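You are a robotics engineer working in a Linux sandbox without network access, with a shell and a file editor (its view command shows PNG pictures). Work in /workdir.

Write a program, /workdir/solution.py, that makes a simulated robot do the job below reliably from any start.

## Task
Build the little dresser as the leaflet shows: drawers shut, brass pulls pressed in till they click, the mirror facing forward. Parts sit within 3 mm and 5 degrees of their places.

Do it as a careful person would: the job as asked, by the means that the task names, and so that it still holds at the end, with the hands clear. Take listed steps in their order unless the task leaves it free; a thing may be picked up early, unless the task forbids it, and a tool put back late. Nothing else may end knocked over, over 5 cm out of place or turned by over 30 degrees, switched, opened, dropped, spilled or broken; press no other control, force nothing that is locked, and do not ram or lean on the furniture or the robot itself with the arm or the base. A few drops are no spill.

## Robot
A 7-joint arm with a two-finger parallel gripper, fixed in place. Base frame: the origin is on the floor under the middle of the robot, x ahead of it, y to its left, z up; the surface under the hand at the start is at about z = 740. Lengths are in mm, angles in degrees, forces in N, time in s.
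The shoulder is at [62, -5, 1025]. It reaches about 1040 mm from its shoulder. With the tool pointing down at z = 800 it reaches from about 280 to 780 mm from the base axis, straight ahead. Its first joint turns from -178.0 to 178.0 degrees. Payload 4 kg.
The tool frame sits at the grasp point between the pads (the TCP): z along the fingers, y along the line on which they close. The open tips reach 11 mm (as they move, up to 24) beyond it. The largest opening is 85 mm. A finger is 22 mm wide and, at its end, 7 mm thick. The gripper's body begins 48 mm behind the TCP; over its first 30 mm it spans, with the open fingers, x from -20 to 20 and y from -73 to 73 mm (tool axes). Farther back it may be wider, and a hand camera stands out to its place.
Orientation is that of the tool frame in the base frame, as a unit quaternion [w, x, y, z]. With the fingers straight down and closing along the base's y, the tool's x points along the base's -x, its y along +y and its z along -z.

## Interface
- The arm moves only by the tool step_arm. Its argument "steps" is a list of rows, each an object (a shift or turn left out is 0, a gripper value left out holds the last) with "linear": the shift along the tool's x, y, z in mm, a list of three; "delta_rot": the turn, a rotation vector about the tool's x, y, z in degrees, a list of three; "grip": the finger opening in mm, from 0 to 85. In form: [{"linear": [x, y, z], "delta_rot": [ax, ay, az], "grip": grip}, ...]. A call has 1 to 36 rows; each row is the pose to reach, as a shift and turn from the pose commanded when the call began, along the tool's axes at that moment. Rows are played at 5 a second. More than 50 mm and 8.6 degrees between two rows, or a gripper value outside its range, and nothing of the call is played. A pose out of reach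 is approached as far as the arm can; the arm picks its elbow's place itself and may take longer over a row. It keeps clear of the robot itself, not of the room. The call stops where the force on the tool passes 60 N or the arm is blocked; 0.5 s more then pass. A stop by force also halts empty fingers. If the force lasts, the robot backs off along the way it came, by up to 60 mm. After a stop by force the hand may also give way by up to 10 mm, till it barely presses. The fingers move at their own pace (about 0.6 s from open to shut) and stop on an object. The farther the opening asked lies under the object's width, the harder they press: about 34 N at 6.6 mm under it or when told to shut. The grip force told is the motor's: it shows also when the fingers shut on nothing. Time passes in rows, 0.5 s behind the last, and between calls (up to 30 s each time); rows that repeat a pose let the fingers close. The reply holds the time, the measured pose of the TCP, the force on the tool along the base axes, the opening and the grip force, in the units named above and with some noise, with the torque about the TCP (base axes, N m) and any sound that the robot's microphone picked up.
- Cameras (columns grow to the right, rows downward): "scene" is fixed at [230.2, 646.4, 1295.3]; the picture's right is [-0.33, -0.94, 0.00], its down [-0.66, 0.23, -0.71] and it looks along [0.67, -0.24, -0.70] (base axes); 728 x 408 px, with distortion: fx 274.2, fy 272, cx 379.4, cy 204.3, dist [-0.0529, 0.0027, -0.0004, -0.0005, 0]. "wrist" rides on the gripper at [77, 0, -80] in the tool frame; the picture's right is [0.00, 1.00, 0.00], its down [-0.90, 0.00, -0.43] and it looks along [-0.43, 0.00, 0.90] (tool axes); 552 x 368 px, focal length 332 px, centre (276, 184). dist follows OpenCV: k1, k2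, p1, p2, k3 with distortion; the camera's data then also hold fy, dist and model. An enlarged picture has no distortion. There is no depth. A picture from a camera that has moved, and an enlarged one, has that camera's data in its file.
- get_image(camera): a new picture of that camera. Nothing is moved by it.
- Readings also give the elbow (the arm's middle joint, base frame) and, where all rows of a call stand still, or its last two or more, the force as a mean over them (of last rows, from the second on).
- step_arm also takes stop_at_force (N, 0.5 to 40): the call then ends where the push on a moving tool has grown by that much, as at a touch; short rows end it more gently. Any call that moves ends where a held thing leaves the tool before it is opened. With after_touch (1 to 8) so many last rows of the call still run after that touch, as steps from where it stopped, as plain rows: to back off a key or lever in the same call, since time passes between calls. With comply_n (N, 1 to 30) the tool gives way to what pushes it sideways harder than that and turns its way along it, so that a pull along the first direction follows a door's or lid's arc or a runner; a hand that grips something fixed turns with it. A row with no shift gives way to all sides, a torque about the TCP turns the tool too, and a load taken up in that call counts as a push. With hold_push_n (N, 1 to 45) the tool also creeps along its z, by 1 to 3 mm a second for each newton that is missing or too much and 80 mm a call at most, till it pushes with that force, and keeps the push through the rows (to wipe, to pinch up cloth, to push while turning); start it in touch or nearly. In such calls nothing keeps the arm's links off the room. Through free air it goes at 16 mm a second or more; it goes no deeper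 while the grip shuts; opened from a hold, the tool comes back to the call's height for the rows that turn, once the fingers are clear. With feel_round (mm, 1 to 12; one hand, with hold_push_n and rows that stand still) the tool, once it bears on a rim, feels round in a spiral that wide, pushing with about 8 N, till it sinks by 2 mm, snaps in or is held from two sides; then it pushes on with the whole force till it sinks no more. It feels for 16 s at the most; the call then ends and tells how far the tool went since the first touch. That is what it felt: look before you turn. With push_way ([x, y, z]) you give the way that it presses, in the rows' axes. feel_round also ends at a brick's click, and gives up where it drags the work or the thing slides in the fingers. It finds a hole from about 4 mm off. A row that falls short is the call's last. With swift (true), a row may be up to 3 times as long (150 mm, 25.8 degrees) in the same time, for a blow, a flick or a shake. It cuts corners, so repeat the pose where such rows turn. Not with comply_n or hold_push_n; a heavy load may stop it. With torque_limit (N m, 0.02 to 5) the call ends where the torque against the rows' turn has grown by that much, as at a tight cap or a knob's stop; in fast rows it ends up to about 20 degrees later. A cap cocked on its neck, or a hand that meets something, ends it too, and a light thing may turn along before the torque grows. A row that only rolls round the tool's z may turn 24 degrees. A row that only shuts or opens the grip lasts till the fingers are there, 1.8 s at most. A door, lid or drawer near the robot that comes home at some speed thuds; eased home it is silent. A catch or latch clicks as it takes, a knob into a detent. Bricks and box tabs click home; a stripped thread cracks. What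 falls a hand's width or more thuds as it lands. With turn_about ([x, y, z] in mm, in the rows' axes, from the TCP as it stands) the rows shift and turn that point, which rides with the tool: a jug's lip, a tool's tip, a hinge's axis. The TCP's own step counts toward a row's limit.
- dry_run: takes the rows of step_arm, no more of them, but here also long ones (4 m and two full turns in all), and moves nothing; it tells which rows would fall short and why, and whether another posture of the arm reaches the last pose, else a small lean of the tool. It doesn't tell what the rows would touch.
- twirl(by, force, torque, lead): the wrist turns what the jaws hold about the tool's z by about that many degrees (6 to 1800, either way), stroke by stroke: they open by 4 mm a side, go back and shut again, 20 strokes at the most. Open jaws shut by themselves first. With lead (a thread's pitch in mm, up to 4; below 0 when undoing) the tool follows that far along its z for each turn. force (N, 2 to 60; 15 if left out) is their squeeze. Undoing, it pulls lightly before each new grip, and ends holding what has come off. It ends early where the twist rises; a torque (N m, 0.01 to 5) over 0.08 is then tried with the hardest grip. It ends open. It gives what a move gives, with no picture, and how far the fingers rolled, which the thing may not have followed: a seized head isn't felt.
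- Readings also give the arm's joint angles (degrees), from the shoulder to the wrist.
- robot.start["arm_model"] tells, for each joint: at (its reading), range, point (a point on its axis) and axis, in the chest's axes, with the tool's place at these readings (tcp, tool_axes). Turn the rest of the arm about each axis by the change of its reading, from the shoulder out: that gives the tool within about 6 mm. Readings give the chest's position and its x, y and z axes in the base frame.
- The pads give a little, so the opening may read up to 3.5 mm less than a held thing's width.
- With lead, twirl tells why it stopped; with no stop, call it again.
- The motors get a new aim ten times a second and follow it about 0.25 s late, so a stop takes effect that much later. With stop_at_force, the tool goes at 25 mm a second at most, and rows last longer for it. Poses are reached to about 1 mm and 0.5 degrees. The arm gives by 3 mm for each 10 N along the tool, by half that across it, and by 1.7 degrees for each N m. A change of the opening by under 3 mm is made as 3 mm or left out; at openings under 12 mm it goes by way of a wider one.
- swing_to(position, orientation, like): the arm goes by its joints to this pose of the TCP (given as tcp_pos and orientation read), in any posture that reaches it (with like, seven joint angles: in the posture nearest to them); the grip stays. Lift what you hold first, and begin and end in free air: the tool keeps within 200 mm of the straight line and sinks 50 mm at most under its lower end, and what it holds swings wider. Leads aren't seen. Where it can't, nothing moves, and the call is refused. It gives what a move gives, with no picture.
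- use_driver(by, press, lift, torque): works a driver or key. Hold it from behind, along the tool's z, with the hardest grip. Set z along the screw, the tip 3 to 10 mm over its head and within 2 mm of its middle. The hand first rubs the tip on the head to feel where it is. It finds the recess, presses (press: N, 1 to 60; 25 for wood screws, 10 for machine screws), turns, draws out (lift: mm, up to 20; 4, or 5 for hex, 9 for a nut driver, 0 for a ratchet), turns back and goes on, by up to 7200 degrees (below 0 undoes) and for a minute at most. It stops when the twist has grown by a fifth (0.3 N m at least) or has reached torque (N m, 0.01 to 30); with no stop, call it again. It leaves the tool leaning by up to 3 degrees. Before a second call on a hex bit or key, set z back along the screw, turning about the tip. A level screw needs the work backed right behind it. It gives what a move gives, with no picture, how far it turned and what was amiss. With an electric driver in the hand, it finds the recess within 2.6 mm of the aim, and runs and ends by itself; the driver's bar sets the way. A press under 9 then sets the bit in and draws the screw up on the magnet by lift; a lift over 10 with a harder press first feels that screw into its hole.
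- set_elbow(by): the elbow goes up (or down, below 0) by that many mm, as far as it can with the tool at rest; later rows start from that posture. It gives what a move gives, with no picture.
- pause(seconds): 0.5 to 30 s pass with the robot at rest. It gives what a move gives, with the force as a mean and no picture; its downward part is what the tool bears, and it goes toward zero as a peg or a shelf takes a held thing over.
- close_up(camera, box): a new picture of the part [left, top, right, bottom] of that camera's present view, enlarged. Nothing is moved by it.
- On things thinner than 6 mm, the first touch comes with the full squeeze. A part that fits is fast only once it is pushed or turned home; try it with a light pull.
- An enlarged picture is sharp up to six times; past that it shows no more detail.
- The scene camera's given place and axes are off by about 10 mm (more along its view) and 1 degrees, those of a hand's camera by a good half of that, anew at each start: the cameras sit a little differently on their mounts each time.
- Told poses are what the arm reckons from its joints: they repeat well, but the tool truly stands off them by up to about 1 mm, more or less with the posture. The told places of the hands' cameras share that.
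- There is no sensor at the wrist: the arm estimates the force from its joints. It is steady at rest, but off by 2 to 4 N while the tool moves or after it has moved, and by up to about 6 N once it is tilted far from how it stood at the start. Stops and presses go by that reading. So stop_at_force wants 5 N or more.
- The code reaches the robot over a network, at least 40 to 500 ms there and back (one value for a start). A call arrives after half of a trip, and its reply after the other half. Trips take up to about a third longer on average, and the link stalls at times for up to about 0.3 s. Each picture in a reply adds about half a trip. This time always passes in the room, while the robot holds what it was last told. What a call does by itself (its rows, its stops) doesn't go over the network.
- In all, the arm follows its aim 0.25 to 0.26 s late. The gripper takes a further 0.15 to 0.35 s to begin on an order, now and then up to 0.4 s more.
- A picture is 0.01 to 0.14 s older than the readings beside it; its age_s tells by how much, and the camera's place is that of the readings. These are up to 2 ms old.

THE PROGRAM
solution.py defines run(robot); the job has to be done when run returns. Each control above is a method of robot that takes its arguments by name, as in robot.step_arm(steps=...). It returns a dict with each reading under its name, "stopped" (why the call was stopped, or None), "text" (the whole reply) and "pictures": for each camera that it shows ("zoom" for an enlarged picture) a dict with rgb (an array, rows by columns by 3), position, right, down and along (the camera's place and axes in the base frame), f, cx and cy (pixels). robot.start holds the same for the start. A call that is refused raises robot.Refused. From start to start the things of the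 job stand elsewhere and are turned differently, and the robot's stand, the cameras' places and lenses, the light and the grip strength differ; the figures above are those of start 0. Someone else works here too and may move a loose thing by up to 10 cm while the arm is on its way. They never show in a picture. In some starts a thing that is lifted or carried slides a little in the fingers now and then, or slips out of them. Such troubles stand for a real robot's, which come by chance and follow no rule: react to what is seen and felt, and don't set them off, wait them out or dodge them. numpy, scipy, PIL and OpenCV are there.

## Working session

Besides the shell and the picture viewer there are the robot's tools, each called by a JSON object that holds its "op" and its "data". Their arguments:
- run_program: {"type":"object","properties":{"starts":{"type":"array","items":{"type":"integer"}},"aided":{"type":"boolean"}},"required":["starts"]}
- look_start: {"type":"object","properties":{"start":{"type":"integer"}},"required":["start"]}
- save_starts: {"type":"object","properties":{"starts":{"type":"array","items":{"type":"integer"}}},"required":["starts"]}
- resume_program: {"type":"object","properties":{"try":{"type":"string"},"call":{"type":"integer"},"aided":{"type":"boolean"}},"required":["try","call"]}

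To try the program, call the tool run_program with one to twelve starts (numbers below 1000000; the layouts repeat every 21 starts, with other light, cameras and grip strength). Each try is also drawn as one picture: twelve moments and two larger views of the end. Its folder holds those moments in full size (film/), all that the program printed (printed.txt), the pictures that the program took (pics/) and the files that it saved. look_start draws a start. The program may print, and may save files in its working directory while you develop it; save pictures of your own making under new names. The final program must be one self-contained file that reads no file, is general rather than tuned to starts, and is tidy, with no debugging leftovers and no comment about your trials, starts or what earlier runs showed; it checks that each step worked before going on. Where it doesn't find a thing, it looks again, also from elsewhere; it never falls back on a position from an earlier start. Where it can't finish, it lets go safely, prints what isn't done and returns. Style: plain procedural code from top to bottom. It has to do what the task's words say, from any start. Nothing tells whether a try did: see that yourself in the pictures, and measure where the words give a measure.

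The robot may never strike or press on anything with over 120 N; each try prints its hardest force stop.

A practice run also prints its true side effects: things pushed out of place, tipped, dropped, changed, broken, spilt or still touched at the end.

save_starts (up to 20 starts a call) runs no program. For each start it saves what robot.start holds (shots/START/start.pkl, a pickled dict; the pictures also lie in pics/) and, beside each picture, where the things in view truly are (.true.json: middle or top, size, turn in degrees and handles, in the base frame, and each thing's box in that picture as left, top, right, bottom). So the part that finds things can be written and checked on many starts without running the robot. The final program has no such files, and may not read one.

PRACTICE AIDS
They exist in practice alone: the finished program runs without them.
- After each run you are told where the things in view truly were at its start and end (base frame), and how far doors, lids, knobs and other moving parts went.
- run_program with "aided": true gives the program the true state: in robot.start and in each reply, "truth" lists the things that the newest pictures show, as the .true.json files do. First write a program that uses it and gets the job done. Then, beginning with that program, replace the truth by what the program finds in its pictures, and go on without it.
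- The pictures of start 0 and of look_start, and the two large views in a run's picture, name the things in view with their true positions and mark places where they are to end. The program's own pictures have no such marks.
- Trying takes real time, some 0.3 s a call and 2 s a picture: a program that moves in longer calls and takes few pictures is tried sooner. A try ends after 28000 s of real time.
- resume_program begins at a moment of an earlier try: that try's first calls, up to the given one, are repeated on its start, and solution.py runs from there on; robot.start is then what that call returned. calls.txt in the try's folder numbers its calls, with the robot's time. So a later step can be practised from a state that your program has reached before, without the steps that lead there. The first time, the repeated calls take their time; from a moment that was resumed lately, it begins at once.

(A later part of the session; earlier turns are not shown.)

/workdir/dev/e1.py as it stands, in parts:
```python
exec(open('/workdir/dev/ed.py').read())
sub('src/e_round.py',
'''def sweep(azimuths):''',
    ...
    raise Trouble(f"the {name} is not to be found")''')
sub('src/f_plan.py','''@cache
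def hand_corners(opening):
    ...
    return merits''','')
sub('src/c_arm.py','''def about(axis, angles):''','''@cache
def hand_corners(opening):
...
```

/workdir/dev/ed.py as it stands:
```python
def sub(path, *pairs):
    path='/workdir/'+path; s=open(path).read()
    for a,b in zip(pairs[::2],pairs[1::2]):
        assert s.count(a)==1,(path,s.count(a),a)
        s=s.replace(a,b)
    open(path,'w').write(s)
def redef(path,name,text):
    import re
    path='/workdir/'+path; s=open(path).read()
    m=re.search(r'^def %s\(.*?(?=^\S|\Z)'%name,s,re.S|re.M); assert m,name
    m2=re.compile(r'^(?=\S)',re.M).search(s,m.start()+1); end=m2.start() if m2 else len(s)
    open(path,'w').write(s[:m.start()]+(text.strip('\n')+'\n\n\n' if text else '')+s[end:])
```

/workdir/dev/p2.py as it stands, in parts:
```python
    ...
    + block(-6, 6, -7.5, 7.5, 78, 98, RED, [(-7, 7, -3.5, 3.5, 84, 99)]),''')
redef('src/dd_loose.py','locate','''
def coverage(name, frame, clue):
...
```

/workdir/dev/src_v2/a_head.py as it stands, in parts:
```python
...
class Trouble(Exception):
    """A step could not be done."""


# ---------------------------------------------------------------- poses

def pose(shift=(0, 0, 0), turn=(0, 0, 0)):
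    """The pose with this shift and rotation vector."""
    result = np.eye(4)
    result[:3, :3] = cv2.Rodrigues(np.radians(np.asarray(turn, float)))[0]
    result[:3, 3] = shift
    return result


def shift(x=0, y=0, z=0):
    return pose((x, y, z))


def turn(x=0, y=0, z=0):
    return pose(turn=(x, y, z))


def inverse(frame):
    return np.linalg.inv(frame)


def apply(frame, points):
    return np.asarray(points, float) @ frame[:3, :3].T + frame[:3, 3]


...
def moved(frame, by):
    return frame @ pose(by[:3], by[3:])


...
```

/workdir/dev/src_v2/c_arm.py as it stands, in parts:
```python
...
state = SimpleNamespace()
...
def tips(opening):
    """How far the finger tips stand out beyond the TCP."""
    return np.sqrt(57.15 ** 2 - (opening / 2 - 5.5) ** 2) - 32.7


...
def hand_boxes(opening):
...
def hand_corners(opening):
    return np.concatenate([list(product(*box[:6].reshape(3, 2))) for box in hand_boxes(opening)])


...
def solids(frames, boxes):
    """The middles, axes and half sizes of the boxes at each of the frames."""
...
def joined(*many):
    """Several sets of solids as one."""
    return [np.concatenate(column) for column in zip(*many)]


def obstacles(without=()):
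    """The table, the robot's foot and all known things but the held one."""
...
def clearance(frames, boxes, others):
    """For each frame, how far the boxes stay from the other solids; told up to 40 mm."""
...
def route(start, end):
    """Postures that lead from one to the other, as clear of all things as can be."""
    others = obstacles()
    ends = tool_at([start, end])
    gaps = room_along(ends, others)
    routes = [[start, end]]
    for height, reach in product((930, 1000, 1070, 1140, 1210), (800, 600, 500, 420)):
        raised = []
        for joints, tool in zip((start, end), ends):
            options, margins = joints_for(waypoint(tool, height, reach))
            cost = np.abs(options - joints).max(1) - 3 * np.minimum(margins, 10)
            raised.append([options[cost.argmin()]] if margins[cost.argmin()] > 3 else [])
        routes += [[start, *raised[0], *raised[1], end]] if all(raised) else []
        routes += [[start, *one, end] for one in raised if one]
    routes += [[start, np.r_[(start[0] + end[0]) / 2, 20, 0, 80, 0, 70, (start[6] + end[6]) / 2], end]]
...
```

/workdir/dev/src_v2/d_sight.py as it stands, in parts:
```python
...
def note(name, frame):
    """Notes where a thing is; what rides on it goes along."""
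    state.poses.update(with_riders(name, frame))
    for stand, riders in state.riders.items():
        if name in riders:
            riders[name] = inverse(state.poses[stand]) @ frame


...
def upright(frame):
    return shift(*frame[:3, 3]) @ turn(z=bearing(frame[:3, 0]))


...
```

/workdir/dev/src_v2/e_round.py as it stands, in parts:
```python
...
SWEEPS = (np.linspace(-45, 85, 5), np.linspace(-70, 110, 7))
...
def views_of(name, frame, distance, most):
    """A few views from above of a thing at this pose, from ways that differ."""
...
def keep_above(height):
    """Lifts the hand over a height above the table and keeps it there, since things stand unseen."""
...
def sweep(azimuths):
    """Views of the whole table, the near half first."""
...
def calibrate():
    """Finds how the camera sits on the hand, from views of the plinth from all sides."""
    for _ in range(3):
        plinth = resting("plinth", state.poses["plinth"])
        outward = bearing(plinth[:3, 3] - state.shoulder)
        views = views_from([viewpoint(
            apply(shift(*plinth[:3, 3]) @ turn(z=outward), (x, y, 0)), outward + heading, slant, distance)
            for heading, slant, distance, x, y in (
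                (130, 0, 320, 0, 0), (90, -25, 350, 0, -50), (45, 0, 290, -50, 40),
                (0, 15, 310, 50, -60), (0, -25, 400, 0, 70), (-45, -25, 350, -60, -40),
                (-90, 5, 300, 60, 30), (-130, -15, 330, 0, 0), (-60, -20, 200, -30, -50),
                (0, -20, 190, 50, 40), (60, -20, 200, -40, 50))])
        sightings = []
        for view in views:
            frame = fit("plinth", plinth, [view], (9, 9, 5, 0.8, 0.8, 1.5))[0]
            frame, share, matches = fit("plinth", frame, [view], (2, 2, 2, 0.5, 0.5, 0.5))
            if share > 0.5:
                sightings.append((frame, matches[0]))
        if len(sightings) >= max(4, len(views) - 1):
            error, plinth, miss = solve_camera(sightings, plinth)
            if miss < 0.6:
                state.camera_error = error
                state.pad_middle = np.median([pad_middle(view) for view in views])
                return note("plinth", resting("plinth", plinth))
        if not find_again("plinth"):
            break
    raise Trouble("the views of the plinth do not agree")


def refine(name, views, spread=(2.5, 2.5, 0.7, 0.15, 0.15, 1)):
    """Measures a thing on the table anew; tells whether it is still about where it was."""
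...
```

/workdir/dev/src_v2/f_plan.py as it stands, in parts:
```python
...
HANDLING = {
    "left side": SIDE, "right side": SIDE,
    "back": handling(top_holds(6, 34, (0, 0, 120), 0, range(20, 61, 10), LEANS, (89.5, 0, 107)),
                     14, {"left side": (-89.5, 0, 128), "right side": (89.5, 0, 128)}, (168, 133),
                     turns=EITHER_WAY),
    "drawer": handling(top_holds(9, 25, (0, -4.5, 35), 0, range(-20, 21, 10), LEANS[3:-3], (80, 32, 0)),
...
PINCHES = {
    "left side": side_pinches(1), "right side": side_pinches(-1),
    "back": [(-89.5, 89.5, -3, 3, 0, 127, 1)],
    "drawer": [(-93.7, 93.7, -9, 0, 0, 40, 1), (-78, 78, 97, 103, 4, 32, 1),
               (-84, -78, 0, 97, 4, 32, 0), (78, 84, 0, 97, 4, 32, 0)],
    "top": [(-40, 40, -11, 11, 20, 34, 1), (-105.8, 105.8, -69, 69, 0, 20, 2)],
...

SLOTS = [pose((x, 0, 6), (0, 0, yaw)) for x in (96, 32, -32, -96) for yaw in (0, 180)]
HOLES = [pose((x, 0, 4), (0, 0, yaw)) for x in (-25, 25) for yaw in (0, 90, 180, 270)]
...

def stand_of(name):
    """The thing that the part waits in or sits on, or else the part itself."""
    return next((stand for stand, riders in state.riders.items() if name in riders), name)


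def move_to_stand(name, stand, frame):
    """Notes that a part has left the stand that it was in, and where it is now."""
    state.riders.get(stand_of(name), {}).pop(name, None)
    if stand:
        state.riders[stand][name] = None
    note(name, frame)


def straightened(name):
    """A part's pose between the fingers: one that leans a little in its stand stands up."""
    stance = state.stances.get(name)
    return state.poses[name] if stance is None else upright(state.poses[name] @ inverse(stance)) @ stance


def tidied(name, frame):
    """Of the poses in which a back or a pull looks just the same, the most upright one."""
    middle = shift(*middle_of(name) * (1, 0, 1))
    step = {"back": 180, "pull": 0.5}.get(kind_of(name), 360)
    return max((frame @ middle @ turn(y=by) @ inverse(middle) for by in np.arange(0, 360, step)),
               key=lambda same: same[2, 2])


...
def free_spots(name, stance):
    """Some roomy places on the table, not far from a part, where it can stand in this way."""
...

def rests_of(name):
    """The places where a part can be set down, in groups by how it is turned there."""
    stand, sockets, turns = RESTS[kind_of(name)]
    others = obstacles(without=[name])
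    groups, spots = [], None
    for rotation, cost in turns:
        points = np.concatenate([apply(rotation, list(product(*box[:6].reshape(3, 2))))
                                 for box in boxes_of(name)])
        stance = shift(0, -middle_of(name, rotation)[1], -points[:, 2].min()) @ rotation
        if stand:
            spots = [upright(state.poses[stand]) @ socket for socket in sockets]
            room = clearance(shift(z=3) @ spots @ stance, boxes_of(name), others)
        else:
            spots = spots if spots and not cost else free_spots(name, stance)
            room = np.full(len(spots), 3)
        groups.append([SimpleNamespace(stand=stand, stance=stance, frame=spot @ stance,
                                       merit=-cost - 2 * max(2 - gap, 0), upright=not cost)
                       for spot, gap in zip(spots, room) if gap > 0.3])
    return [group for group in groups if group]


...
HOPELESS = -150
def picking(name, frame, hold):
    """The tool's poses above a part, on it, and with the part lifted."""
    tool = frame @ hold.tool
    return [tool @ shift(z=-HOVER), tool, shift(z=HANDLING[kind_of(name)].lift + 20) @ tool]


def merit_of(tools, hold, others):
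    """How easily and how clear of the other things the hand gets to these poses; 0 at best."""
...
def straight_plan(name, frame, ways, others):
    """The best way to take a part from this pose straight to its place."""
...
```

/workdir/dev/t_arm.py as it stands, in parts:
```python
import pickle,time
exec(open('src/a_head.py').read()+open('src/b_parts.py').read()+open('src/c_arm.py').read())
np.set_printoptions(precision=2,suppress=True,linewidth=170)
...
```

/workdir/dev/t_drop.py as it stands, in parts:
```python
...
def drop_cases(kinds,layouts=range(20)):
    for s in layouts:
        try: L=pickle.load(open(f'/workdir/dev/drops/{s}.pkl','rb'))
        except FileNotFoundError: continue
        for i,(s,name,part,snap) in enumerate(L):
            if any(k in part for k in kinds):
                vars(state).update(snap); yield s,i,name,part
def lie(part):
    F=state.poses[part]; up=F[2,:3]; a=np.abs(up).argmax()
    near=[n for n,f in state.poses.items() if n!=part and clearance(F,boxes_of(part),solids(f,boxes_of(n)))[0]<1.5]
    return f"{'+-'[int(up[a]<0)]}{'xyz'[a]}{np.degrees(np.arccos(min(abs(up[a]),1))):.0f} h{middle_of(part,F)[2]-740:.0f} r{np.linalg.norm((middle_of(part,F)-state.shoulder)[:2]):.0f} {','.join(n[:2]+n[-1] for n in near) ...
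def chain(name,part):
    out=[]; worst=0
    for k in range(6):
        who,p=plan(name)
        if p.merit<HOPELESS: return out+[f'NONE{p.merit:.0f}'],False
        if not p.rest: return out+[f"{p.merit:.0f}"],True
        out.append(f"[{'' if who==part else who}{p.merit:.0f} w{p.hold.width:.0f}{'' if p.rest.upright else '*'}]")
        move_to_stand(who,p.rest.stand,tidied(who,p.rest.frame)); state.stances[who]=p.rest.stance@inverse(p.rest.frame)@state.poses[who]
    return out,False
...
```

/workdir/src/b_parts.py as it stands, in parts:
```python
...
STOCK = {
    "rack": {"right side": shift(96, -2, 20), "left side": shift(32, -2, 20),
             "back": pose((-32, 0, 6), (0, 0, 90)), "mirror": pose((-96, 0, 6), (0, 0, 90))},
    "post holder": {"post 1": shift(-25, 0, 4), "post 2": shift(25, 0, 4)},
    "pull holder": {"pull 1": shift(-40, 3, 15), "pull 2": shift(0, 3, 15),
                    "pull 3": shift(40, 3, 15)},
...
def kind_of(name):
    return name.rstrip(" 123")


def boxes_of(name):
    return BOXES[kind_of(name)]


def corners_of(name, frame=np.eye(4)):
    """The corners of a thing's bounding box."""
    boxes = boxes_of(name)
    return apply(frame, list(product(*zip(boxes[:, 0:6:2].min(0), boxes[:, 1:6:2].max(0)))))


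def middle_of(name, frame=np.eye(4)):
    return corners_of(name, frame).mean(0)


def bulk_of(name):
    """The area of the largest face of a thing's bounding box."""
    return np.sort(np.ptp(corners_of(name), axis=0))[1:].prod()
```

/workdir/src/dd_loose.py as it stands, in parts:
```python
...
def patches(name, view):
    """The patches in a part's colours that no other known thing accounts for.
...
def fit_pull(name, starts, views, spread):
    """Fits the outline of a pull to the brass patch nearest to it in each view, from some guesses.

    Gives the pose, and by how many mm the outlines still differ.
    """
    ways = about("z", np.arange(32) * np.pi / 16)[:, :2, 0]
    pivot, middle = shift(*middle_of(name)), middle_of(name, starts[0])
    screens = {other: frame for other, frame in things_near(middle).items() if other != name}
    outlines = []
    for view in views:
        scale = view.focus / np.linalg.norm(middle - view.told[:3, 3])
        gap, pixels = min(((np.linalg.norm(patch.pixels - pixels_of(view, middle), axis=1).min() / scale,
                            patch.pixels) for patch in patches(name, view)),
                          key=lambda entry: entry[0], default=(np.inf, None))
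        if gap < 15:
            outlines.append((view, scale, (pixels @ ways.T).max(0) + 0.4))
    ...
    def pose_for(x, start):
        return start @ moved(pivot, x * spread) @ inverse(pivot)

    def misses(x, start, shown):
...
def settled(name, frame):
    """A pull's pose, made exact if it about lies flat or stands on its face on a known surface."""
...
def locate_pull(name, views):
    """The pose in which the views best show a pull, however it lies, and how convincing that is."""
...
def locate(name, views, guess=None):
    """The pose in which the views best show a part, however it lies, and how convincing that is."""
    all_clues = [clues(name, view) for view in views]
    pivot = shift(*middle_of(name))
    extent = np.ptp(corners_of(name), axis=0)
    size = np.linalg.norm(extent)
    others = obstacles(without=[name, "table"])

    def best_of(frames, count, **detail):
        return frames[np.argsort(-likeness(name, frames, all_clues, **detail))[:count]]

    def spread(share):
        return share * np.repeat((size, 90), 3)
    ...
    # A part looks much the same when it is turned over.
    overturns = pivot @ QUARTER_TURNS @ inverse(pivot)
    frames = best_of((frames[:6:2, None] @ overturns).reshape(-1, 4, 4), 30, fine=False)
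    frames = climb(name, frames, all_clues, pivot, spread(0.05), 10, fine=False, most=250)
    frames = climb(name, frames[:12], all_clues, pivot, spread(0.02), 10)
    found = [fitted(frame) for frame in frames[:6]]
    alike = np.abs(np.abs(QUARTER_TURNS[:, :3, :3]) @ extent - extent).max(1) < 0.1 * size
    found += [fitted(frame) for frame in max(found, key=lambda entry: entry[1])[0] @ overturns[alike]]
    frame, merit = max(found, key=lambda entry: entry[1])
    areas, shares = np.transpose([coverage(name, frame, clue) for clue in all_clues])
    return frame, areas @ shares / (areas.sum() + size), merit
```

View /workdir/dev/g1.png

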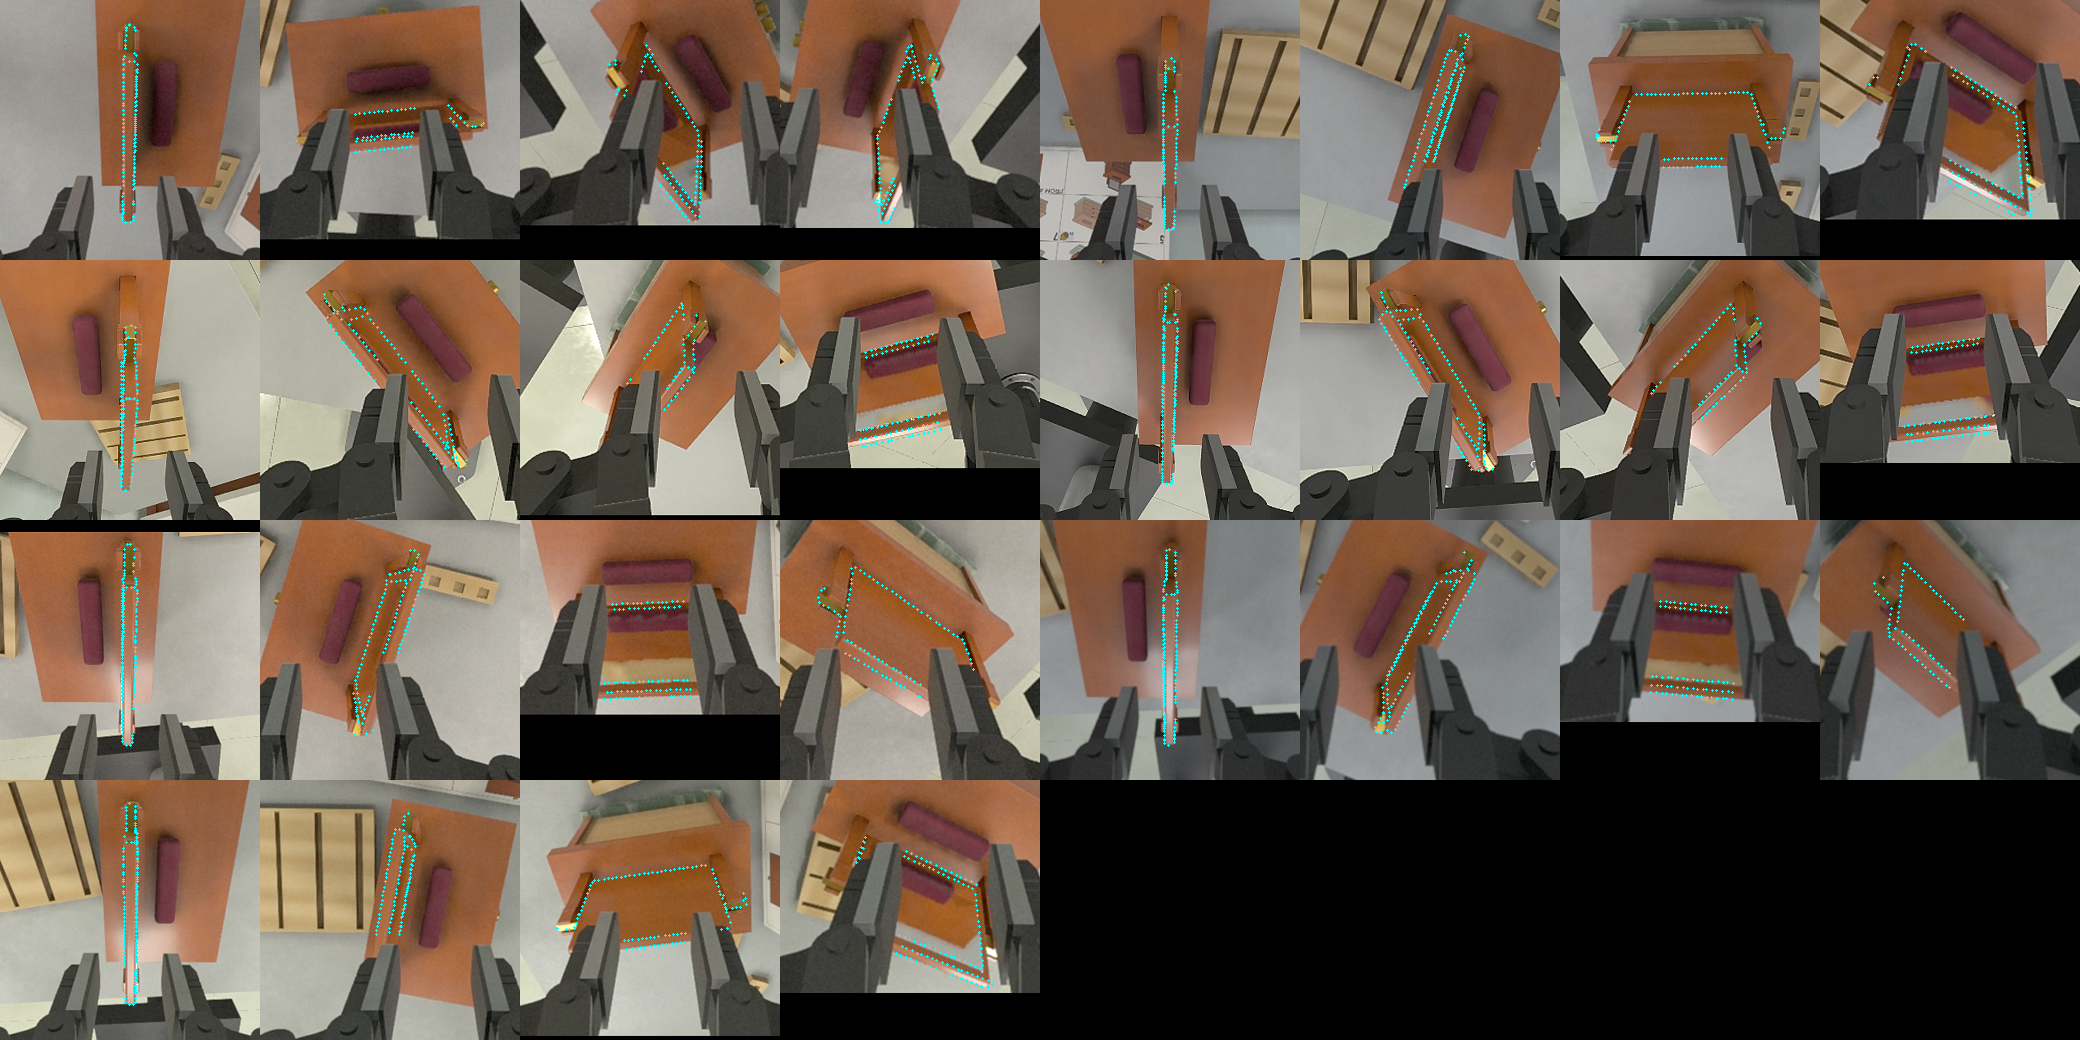

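```bash
cd /workdir && export OMP_NUM_THREADS=1 && python3 - <<'E'
exec(open('dev/ed.py').read())
# ---- arm
sub('src/c_arm.py','product((930, 1000, 1070, 1140, 1210), (800','product((820, 870, 930, 1000, 1070, 1140, 1210), (800')
sub('src/a_head.py','''    """A step could not be done."""
''','''    """A step could not be done."""


class Impasse(Trouble):
    """A trouble that is likely to be the same at the next try."""
''')
# ---- seeing
P='src/dd_loose.py'
sub(P,'''    pivot, middle = shift(*middle_of(name)), middle_of(name, starts[0])
''','''    middle = middle_of(name, starts[0])
''','''        return start @ moved(pivot, x * spread) @ inverse(pivot)
''','''        pivot = upright(start @ shift(*middle_of(name)))
        return moved(pivot, x * spread) @ inverse(pivot) @ start
''','''    """The pose in which the views best show a part, however it lies, and how convincing that is."""
    all_clues''','''    """The pose in which the views best show a part, however it lies, and how convincing that is."""
    if kind_of(name) == "pull":
        return locate_pull(name, views)
    all_clues''','''    frame, merit = max(found, key=lambda entry: entry[1])
''','''    frame = max(found, key=lambda entry: entry[1])[0]
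''','''(areas.sum() + size), merit''','''(areas.sum() + size)''')
redef('src/e_round.py','seek','''
def track_down(name, spot):
    """Looks for a part round a spot, from afar and then from near; gives its pose if it shows."""
    distance = 130 + np.linalg.norm(np.ptp(corners_of(name), axis=0))
    keep_above(150)
    views = views_of(name, shift(*spot[:2], state.table + 20) @ shift(*-middle_of(name)),
                     300 + distance / 2, 3)
    guess = None
    for _ in range(3):
        for stand in STOCK:
            if views and guess is None and np.linalg.norm((state.poses[stand][:3, 3] - spot)[:2]) < 200:
                refine(stand, views, (5, 5, 0.5, 0.1, 0.1, 4))
        frame, share = locate(name, views, guess) if views else (None, 0)
        if frame is None or not -5 < middle_of(name, frame)[2] - state.table < 330:
            break
        if guess is not None and np.linalg.norm(middle_of(name, frame) - middle_of(name, guess)) < 40:
            return frame if share > 0.3 else None
        guess, state.poses[name], state.unseen = frame, frame, 0
        views = views_of(name, frame, distance, 4)
        del state.poses[name]
    return None


def likely_spots(name):
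    """Where a missing part last was, and then where sweeps over the table show its colours."""
    last = state.lost[name]
    yield last
    for azimuths in SWEEPS:
        keep_above(150)
        found = [patch for view in sweep(azimuths) for patch in patches(name, view)
                 if np.linalg.norm((patch.place - state.shoulder)[:2]) < 950]
        if "leaflet" in state.poses:
            leaflet = solids(state.poses["leaflet"], boxes_of("leaflet"))
            found = [patch for patch in found if patch.place[2] < state.table + 25
                     or clearance(shift(*patch.place), np.zeros((1, 6)), leaflet)[0] > 12]
        for _ in range(min(len(found), 3)):
            if found:
                spot = max(found, key=lambda patch: min(patch.area / bulk_of(name), 0.7)
                           - np.linalg.norm(patch.place - last) / 1000).place
                found = [patch for patch in found if np.linalg.norm(patch.place - spot) > 100]
                yield spot


def seek(name):
    """Finds a missing part and notes how it lies."""
    frame = next((frame for frame in (track_down(name, spot) for spot in likely_spots(name))
                  if frame is not None), None)
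    state.unseen = 0
    if frame is None:
        raise Impasse(f"the {name} is not to be found")
    del state.lost[name]
    note(name, tidied(name, frame))
    if kind_of(name) == "pull" and state.poses[name][2, 2] > 0.9999:
        state.stances[name] = np.eye(4)
''')
sub('src/e_round.py','for _ in range(min(len(found), 3)):','for _ in range(3):')

# ---- planning
P='src/f_plan.py'
redef(P,'hold_of','''
def hold_of(tool, width, opening, cost, skew=np.eye(4)):
    """The tool's pose in a part's frame, how thick the part is there, and the hold's drawbacks.

    The part turns by `skew` as the fingers shut on it.
    """
    return SimpleNamespace(tool=tool, width=width, opening=opening, cost=cost, skew=skew)
''')
redef(P,'pinches','''
def skews_of(name, frame):
    """The turns that a part may make as the fingers shut on it, each with its cost."""
    if kind_of(name) != "pull" or stand_of(name) != name:
        return [(np.eye(4), 0)]
    head = shift(*apply(frame, (0, -7, 0)))
    costs = {by: abs(by) * np.hypot(*frame[:2, 1]) for by in range(-75, 91, 15)}
    return [(inverse(frame) @ head @ turn(z=by) @ inverse(head) @ frame, cost)
            for by, cost in costs.items() if cost < 35]


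def pinches_at(name, frame, site, half, angle):
    """Holds on the two faces of a box of a part, with the tool turned by an angle between them."""
    base, width = site @ turn(y=angle), 2 * half[1]
    face = (np.arange(1500)[:, None] * (0.7549, 0, 0.5698) % 1 * 2 - 1) * half * (1, 0, 1)
    x, _, z = apply(turn(y=-angle), face).T
    weight = apply(inverse(base), middle_of(name))[::2]
    lowest = apply(frame @ base, hand_corners(width))[:, 2].min() - state.table
    found = []
    for side, depth in product(np.linspace(x.min() - 7, x.max() + 7, 15), (4, 6, 9, 13, 18, 24)):
        strip = np.abs(x - side) < 11
        tip = z[strip].min() + depth if strip.any() else -999
        covered = strip & (z < tip) & (z > tip - 34)
        area = 4 * half[0] * half[2] * covered.mean()
        step = np.array([side, 0, tip - tips(width)])
        if area > 15 and lowest + (frame @ base)[2, :3] @ step > 0.8:
            patch = np.array([x[covered].mean(), z[covered].mean()])
            rim = min(11 - abs(patch[0] - side), tip - patch[1])
            found.append((base @ shift(*step), 150 / area + 12 / rim
                          + 0.7 * np.linalg.norm(patch - weight) / np.sqrt(area)))
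    return found


def pinches(name, frame):
    """All sorts of holds by which the fingers could take a part as it lies."""
    others = obstacles(without=[name])
    found = []
    for (skew, extra), (*box, axis), flip, angle in product(
            skews_of(name, frame), PINCHES[kind_of(name)], (0, 180), range(0, 360, 8)):
        low, high = np.reshape(box, (3, 2)).T
        width = high[axis] - low[axis]
        site = pose((low + high) / 2, ((0, 0, 90), (0, 0, 0), (90, 0, 0))[axis]) @ turn(z=flip)
        if (frame @ skew @ site @ turn(y=angle))[2, 2] > -0.2:
            continue
        options = pinches_at(name, frame @ skew, site, np.abs((high - low) @ site[:3, :3]) / 2, angle)
        if options:
            tools = np.array([frame @ skew @ tool for tool, _ in options])
            shut = clearance(tools, hand_boxes(width + 4), joined(solids(frame @ skew, boxes_of(name)), others))
            holds = []
            for opening, risk in ((min(width + 14, 85), 0), (min(width + 8, 85), 8)):
                if not holds:
                    gaps = np.minimum(shut, clearance(tools, hand_boxes(opening),
                                                      joined(solids(frame, boxes_of(name)), others)))
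                    holds = [hold_of(tool, width, opening, cost + extra + risk + 3 * max(1.5 - gap, 0), skew)
                             for (tool, cost), gap in zip(options, gaps) if gap > 0.4]
            found += sorted(holds, key=lambda hold: hold.cost)[:7:2]
    return found
''')
s=open('/workdir/'+P).read()
a=s.index('SLOTS = ['); b=s.index('def stand_of')
s=s[:a]+'''SOCKETS = {"rack": [pose((x, 0, 6), (0, 0, yaw)) for x in (96, 32, -32, -96) for yaw in (0, 180)],
           "post holder": [pose((x, 0, 4), (0, 0, yaw)) for x in (-25, 25) for yaw in (0, 90, 180, 270)]}
SIDE_RESTS = [("rack", turn(), 0), ("rack", turn(x=-90), 15), ("rack", turn(x=180), 25),
              (None, turn(y=90), 25), (None, turn(y=-90), 25)]

# Where a part can be set down (in a stand or on the table), how it is turned there, and at what cost.
RESTS = {
    "left side": SIDE_RESTS, "right side": SIDE_RESTS,
    "back": [("rack", turn(z=90) @ turn(y=by), 15 * (by % 180 > 0)) for by in (0, 90, 180, 270)],
    "mirror": [("rack", turn(z=90) @ turn(y=by), cost) for by, cost in ((0, 0), (72.2, 15), (-72.2, 15), (180, 25))]
    + [(None, turn(x=by), 25) for by in (90, -90)],
    "post": [("post holder", turn(), 0)] + [(None, turn(x=90) @ turn(z=by), 15) for by in (0, 90, 180, 270)],
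    "drawer": [(None, turn(), 0)] + [(None, turn(y=90 * side) @ turn(z=-5.4 * side), 25) for side in (-1, 1)],
    "top": [(None, turn(), 0)],
    "pull": [(None, turn(), 0), (None, turn(y=180), 0), (None, turn(x=90), 15)],
}


'''+s[b:]
open('/workdir/'+P,'w').write(s)
redef(P,'rests_of','''
def rests_of(name):
    """The places where a part can be set down, in groups by how it is turned there."""
    others = obstacles(without=[name])
    groups = []
    for stand, rotation, cost in RESTS[kind_of(name)]:
        points = np.concatenate([apply(rotation, list(product(*box[:6].reshape(3, 2))))
                                 for box in boxes_of(name)])
        stance = shift(0, -middle_of(name, rotation)[1], -points[:, 2].min()) @ rotation
        if stand:
            spots = [upright(state.poses[stand]) @ socket for socket in SOCKETS[stand]]
            room = clearance(shift(z=3) @ spots @ stance, boxes_of(name), others)
        else:
            spots = free_spots(name, stance)
            room = np.full(len(spots), 3)
        groups.append([SimpleNamespace(stand=stand, stance=stance, frame=spot @ stance, onward=None,
                                       merit=-cost - 2 * max(2 - gap, 0), upright=not cost)
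                       for spot, gap in zip(spots, room) if gap > 0.3])
    return [group for group in groups if group]
''')
redef(P,'detour','''
def rest_at(name, rest, frame):
    """Notes that a part has come to a resting place, in about this pose."""
    move_to_stand(name, rest.stand, tidied(name, frame))
    state.stances[name] = rest.stance @ inverse(frame) @ state.poses[name]


def merit_onward(name, rest, ways):
    """How well a part that is not upright at a resting place could be set upright from there."""
    saved = state.poses, state.riders, state.stances
    same = np.allclose(rest.stance, state.stances.get(name, 0))
    state.poses, state.riders, state.stances = deepcopy(saved)
    rest_at(name, rest, rest.frame)
    merit = max(straight_plan(name, state.poses[name], ways, obstacles(without=[name])).merit,
                detour(name, ways, upright_only=True).merit)
    state.poses, state.riders, state.stances = saved
    return merit if same else max(merit, -85)


def detour(name, ways=None, hold=None, upright_only=False):
    """The best way to set a part down so that it can then be taken in one of these ways.

    With a hold, the part is in the fingers already.
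    """
    frame = state.poses[name] if hold else straightened(name)
    others = obstacles(without=[name])
    takes = [(0, hold)] if hold else [
        (merit_of(picking(name, frame @ one.skew, one), one, others) - one.cost, one)
        for one in pinches(name, frame) + ([] if "pull" in name else HANDLING[kind_of(name)].holds)]
    takes = [(merit, one) for merit, one in takes if merit > HOPELESS]
    pairs = []
    for rests in rests_of(name) if takes else ():
        if upright_only and not rests[0].upright:
            continue
        for rest in rests if ways else ():
            rest.merit += (straight_plan(name, tidied(name, rest.frame), ways, others).merit if rest.upright
                           else ways[0].merit - 35)
        rests.sort(key=lambda rest: -rest.merit)
        for merit, one in takes:
            tools = np.array([frame @ one.skew, rests[0].frame]) @ one.tool
            leans = np.degrees(np.arccos(-0.999 * tools[:, 2, 2]))
            if leans[1] < 100 and apply(tools[1], hand_corners(one.width))[:, 2].min() > state.table + 0.3:
                pairs.append((merit - 5 - leans @ leans / 700, one, rests))
    best, patience = SimpleNamespace(merit=-999), 24
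    pairs.sort(key=lambda pair: -pair[0] - pair[2][0].merit)
    for count, (merit, one, rests) in enumerate(pairs):
        if count > 12 and best.merit > pairs[0][0] + pairs[0][2][0].merit - 10 - count / 10:
            break
        for rest in rests:
            if merit + rest.merit > max(best.merit, HOPELESS):
                total = merit + rest.merit + merit_of(picking(name, rest.frame, one), one, others)
                if total > max(best.merit, HOPELESS) and ways and not rest.upright:
                    if rest.onward is None and patience:
                        rest.onward, patience = merit_onward(name, rest, ways), patience - 1
                    total += min((-999 if rest.onward is None else rest.onward) - ways[0].merit + 35, 0)
                if total > best.merit:
                    best = SimpleNamespace(merit=total, hold=one, rest=rest)
    return best
''')
sub('dev/t_drop.py',"move_to_stand(who,p.rest.stand,tidied(who,p.rest.frame)); state.stances[who]=p.rest.stance@inverse(p.rest.frame)@state.poses[who]","rest_at(who,p.rest,p.rest.frame)",
"vars(state).update(snap); yield s,i,name,part","""vars(state).update(snap)
                if 'pull' in part:
                    note(part,tidied(part,settled(part,state.poses[part])))
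                    if state.poses[part][2,2]>.9999: state.stances[part]=np.eye(4)
                if 'post' in part and abs(state.poses[part][2,2])<.05:
                    F=state.poses[part]; F=max((F@turn(z=a) for a in range(-45,46)),key=lambda G:np.abs(G[2,:2]).max())
                    F=shift(z=740-corners_of(part,F)[:,2].min())@F
                    if state.poses[part][2,3]<752 and clearance(F,boxes_of(part),obstacles(without=[part]))[0]>-.3: note(part,F)
                yield s,i,name,part""")
E
(python3 dev/t_drop.py side,mirror "range(20)" v > dev/o1.txt 2>&1 &); timeout 560 python3 dev/t_drop.py post,pull "range(20)" v > dev/o2.txt 2>&1; cut -c1-110 dev/o2.txt
```

```text
0 9 pull 1 +y0 h11 r546  | [-119 w16*] [-47 w22] -20 442s
0 10 pull 1 +y0 h11 r533  | [-63 w16] -20 9s
0 11 pull 2 +z0 h8 r443  | [-32 w22] -15 8s
```

```bash
cd /workdir; pgrep -af python; wc -l src/*.py dev/*.py; cat dev/o1.txt | tail -30; cat src/a_head.py src/b_parts.py
```

```text
    76 src/a_head.py
   112 src/b_parts.py
   302 src/c_arm.py
   414 src/d_sight.py
   285 src/dd_loose.py
   186 src/e_round.py
   441 src/f_plan.py
   430 src/g_job.py
    63 dev/base.py
    29 dev/cal0.py
    65 dev/dims.py
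   103 dev/e1.py
    13 dev/e2.py
    31 dev/e3.py
    42 dev/e4.py
    40 dev/e5.py
    30 dev/e6.py
    52 dev/e7.py
    38 dev/e8.py
    16 dev/e9.py
    12 dev/ed.py
    11 dev/grid.py
    45 dev/kin.py
    46 dev/lib.py
    20 dev/mk.py
    32 dev/mk_drops.py
    23 dev/nav.py
    13 dev/overview.py
    97 dev/p1.py
    61 dev/p2.py
     5 dev/r1.py
     7 dev/r2.py
    21 dev/rect.py
    14 dev/t1.py
    16 dev/t2.py
    15 dev/t_arm.py
    15 dev/t_arm2.py
    21 dev/t_cal.py
    20 dev/t_dbg.py
    35 dev/t_drop.py
    20 dev/t_end.py
    12 dev/t_kin.py
    14 dev/t_lane.py
     9 dev/t_leaf.py
    16 dev/t_loc.py
    14 dev/t_p.py
    13 dev/t_p2.py
    38 dev/t_plan.py
    22 dev/t_see.py
    70 dev/vis.py
   155 dev/wrap.py
    33 dev/x1.py
    16 dev/x2.py
    38 dev/x_survey.py
  3767 total
0 18 mirror -y0 h25 r773 rak | [-99 w12*] [-18 w8] -1 14s
1 0 right side -x13 h33 r482 plh,rak | [-35 w47] -1 5s
1 1 left side -x4 h28 r551 rak | [-101 w76*] [-43 w76] -1 24s
1 17 mirror +y41 h36 r427 rak,rie | [-33 w8] -1 9s
1 18 mirror -y0 h25 r635 rak | [-141 w12*] NONE-233 106s
2 0 right side -x0 h30 r588 plh,rak | [-45 w76] -1 5s
2 1 left side -x0 h29 r760 rak | NONE-207 6s
2 18 mirror +y0 h25 r799 rak | NONE-309 4s
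2 19 mirror -y0 h25 r808 rak | [-89 w12*] [-19 w8] -1 21s
3 0 right side +x16 h21 r642 rak | [-40 w76] -1 4s
3 1 left side -x15 h42 r659 rak | -7 0s
3 18 mirror +y0 h25 r732 rak | [-140 w12*] NONE-206 96s
3 19 mirror +y0 h4 r474  | [-88 w12*] -1 7s
4 0 right side -y45 h85 r573  | -11 0s
4 1 left side +x0 h29 r568 rak,top | [-72 w47*] [-37 w47] -1 17s
4 17 mirror -y0 h25 r716 rak | NONE-329 3s
4 18 mirror -y0 h25 r716 rak | [-140 w12*] NONE-257 92s
5 0 right side -x12 h26 r480 plh | [-28 w47] -1 4s
5 1 left side +x1 h29 r405 rak,top | [-37 w47] -1 4s
5 17 mirror +y2 h25 r497 plh,rak | [-83 w12*] [-16 w8] -1 14s
5 18 mirror -y0 h25 r573 rak | [-139 w12*] NONE-218 84s
6 0 right side -x0 h29 r467 plh,rak,top | [-48 w76] -1 4s
6 1 left side +x0 h29 r609 rak | [-74 w47*] [-22 w10] -1 21s
6 17 mirror +y17 h23 r741 rak | NONE-279 3s
6 18 mirror +z7 h50 r512  | -11 0s
7 0 right side +x0 h30 r408 plh | [-41 w76] -1 4s
7 1 left side +x9 h22 r665 plh | [-39 w76] -1 4s
7 17 mirror +y18 h20 r724 rak | [-73 w12*] [-15 w8] -1 14s
7 18 mirror +y0 h25 r637 rak | [-71 w12*] -1 8s
8 0 right side -y30 h53 r543 plh,rak | [-68 w10*] [-34 w10] -1 12s
"""Builds the little dresser from its kit, step by step as the leaflet shows.

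Every thing of the kit has a model made of boxes.  The hand camera finds the things by their
colours and measures them by their edges; the same boxes keep the arm's ways clear.
Lengths are in mm, angles in degrees, forces in N.  A pose is a 4x4 matrix.
"""
from copy import deepcopy
from functools import cache
from itertools import product
from types import SimpleNamespace

import cv2
import numpy as np
from scipy.optimize import least_squares
from scipy.spatial.transform import Rotation


class Trouble(Exception):
    """A step could not be done."""


class Impasse(Trouble):
    """A trouble that is likely to be the same at the next try."""


# ---------------------------------------------------------------- poses

def pose(shift=(0, 0, 0), turn=(0, 0, 0)):
    """The pose with this shift and rotation vector."""
    result = np.eye(4)
    result[:3, :3] = cv2.Rodrigues(np.radians(np.asarray(turn, float)))[0]
    result[:3, 3] = shift
    return result


def shift(x=0, y=0, z=0):
    return pose((x, y, z))


def turn(x=0, y=0, z=0):
    return pose(turn=(x, y, z))


def inverse(frame):
    return np.linalg.inv(frame)


def apply(frame, points):
    return np.asarray(points, float) @ frame[:3, :3].T + frame[:3, 3]


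def offset(start, end):
    """The shift and rotation vector, in the axes of `start`, that lead from there to `end`."""
    step = inverse(start) @ end
    return np.r_[step[:3, 3], Rotation.from_matrix(step[:3, :3]).as_rotvec(degrees=True)]


def moved(frame, by):
    return frame @ pose(by[:3], by[3:])


def apart(start, end):
    """The distance and the angle between two poses."""
    by = offset(start, end)
    return np.linalg.norm(by[:3]), np.linalg.norm(by[3:])


def bearing(vector):
    return np.degrees(np.arctan2(vector[1], vector[0]))


def downward(heading=0, lean=0):
    """Fingers down, the camera's side towards `heading`, the tips swung that way by `lean`."""
    return turn(z=heading) @ turn(x=180) @ turn(y=lean)


# ---------------------------------------------------------------- the kit

GREY, GREEN, RED, PALE, PURPLE, BRASS, GLASS = range(7)


def block(x0, x1, y0, y1, z0, z1, colour, holes=()):
    """A box less its holes, as rows of x0, x1, y0, y1, z0, z1 and colour."""
    boxes = [[*sorted((x0, x1)), *sorted((y0, y1)), z0, z1, colour]]
    for hole in holes:
        hole = np.sort(np.reshape(hole, (3, 2))).ravel()
        rest = []
        for box in boxes:
            if any(hole[i] >= box[i + 1] or hole[i + 1] <= box[i] for i in (0, 2, 4)):
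                rest.append(box)
                continue
            for i in (4, 2, 0):
                if hole[i] > box[i]:
                    rest.append(box[:i + 1] + [hole[i]] + box[i + 2:])
                    box[i] = hole[i]
                if hole[i + 1] < box[i + 1]:
                    rest.append(box[:i] + [hole[i + 1]] + box[i + 1:])
                    box[i + 1] = hole[i + 1]
        boxes = rest
    return boxes


def rod(radius, y0, y1, colour):
    """A round rod along y, as a stack of boxes."""
    levels = radius * np.array([-1, -0.82, -0.45, 0.45, 0.82, 1])
    return [[-half, half, y0, y1, low, high, colour] for low, high, half
            in zip(levels, levels[1:], radius * np.array([0.4, 0.77, 1, 0.77, 0.4]))]


def side_panel(inward):
    return (block(-5, 5, -56, 64, 0, 128, RED, [(0, 6 * inward, 50.3, 57.3, -1, 129)])
            + block(-5, 5, -48, 48, -14, 0, RED) + block(-5, 5, -38, 38, 128, 133, RED)
            + block(-3, 3, -36, 36, 133, 135, RED)
            + block(5 * inward, 12 * inward, -53.5, 47, 37, 42, PALE)
            + block(5 * inward, 12 * inward, -53.5, 47, 79, 84, PALE))


# In a part's own frame x runs along the dresser's width, y to its back and z up.
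BOXES = {kind: np.array(boxes, float) for kind, boxes in {
    "plinth": block(-108, 108, -70, 70, -20, 0, GREEN,
                    [(x - 5.5, x + 5.5, -48.5, 48.5, -15, 1) for x in (-90.25, 90.25)]),
    "left side": side_panel(1),
    "right side": side_panel(-1),
    "back": block(-89.5, 89.5, -3, 3, 0, 127, PALE),
    "drawer": block(-93.7, 93.7, -9, 0, 0, 40, RED) + block(-78, 78, 0, 97, 0, 4, PURPLE)
    + block(-84, 84, 0, 103, 0, 32.4, PALE, [(-78, 78, -1, 97, -1, 33)]),
    "top": block(-105.8, 105.8, -69, 69, 0, 20, RED,
                 [(x - 6.5, x + 6.5, 30.5, 43.5, 8, 21) for x in (-70, 70)])
    + block(-43, 43, -11, 11, 20, 36, PURPLE),
    "pull": rod(8, -14, 0, BRASS) + block(-2.7, 2.7, 0, 8, -2.7, 2.7, BRASS),
    "post": block(-4.7, 4.7, -4.7, 4.7, 0, 1.5, RED) + block(-6, 6, -6, 6, 1.5, 78, RED)
    + block(-6, 6, -7.5, 7.5, 78, 98, RED, [(-7, 7, -3.5, 3.5, 84, 99)]),
    "mirror": block(-61, 61, -4, 4, 0, 100, RED, [(-53, 53, -5, -3, 8, 92)])
    + block(-53, 53, -4, -3, 8, 92, GLASS)
    + block(-79, -61, -3, 3, 56, 68, BRASS) + block(61, 79, -3, 3, 56, 68, BRASS),
    "rack": block(-120, 120, -98, 98, 0, 20, PALE,
                  [(x - half, x + half, -93, 93, 6, 21)
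                   for x, half in ((96, 5.85), (32, 5.85), (-32, 4), (-96, 5))]),
    "post holder": block(-45, 45, -20, 20, 0, 16, PALE,
                         [(x - 6.9, x + 6.9, -6.9, 6.9, 4, 17) for x in (-25, 25)]),
    "pull holder": block(-60, 60, -18, 18, 0, 12, PALE,
                         [(x - 8.35, x + 8.35, -12, 3.3, 7, 13) for x in (-40, 0, 40)]),
    "leaflet": block(-210, 210, 0, 12, 0, 297, GREY) + block(50, 148, -1, 0, 18, 83, RED)
    + block(-128, -78, -1, 0, 22, 65, RED) + block(-185, -120, -1, 0, 210, 238, GREEN),
}.items()}

# How the things that stand free rest on the table.
RESTING = {"plinth": shift(z=22), "leaflet": shift(z=7) @ turn(x=-30)}

# Where the parts wait in their stands, and where they go on the plinth.
STOCK = {
    "rack": {"right side": shift(96, -2, 20), "left side": shift(32, -2, 20),
             "back": pose((-32, 0, 6), (0, 0, 90)), "mirror": pose((-96, 0, 6), (0, 0, 90))},
    "post holder": {"post 1": shift(-25, 0, 4), "post 2": shift(25, 0, 4)},
    "pull holder": {"pull 1": shift(-40, 3, 15), "pull 2": shift(0, 3, 15),
                    "pull 3": shift(40, 3, 15)},
}
LEVELS = (0, 42, 84)
PLACES = {"plinth": np.eye(4), "left side": shift(x=-90.25), "right side": shift(x=90.25),
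          "back": shift(y=53.8), "top": shift(z=128), "mirror": shift(0, 37, 164),
          "post 1": shift(-70, 37, 136), "post 2": shift(70, 37, 136),
          **{f"drawer {i + 1}": shift(0, -56, z) for i, z in enumerate(LEVELS)},
          **{f"pull {i + 1}": shift(0, -65, z + 20.6) for i, z in enumerate(LEVELS)}}


def kind_of(name):
    return name.rstrip(" 123")


def boxes_of(name):
    return BOXES[kind_of(name)]


def corners_of(name, frame=np.eye(4)):
    """The corners of a thing's bounding box."""
    boxes = boxes_of(name)
    return apply(frame, list(product(*zip(boxes[:, 0:6:2].min(0), boxes[:, 1:6:2].max(0)))))


def middle_of(name, frame=np.eye(4)):
    return corners_of(name, frame).mean(0)


def bulk_of(name):
    """The area of the largest face of a thing's bounding box."""
    return np.sort(np.ptp(corners_of(name), axis=0))[1:].prod()
```

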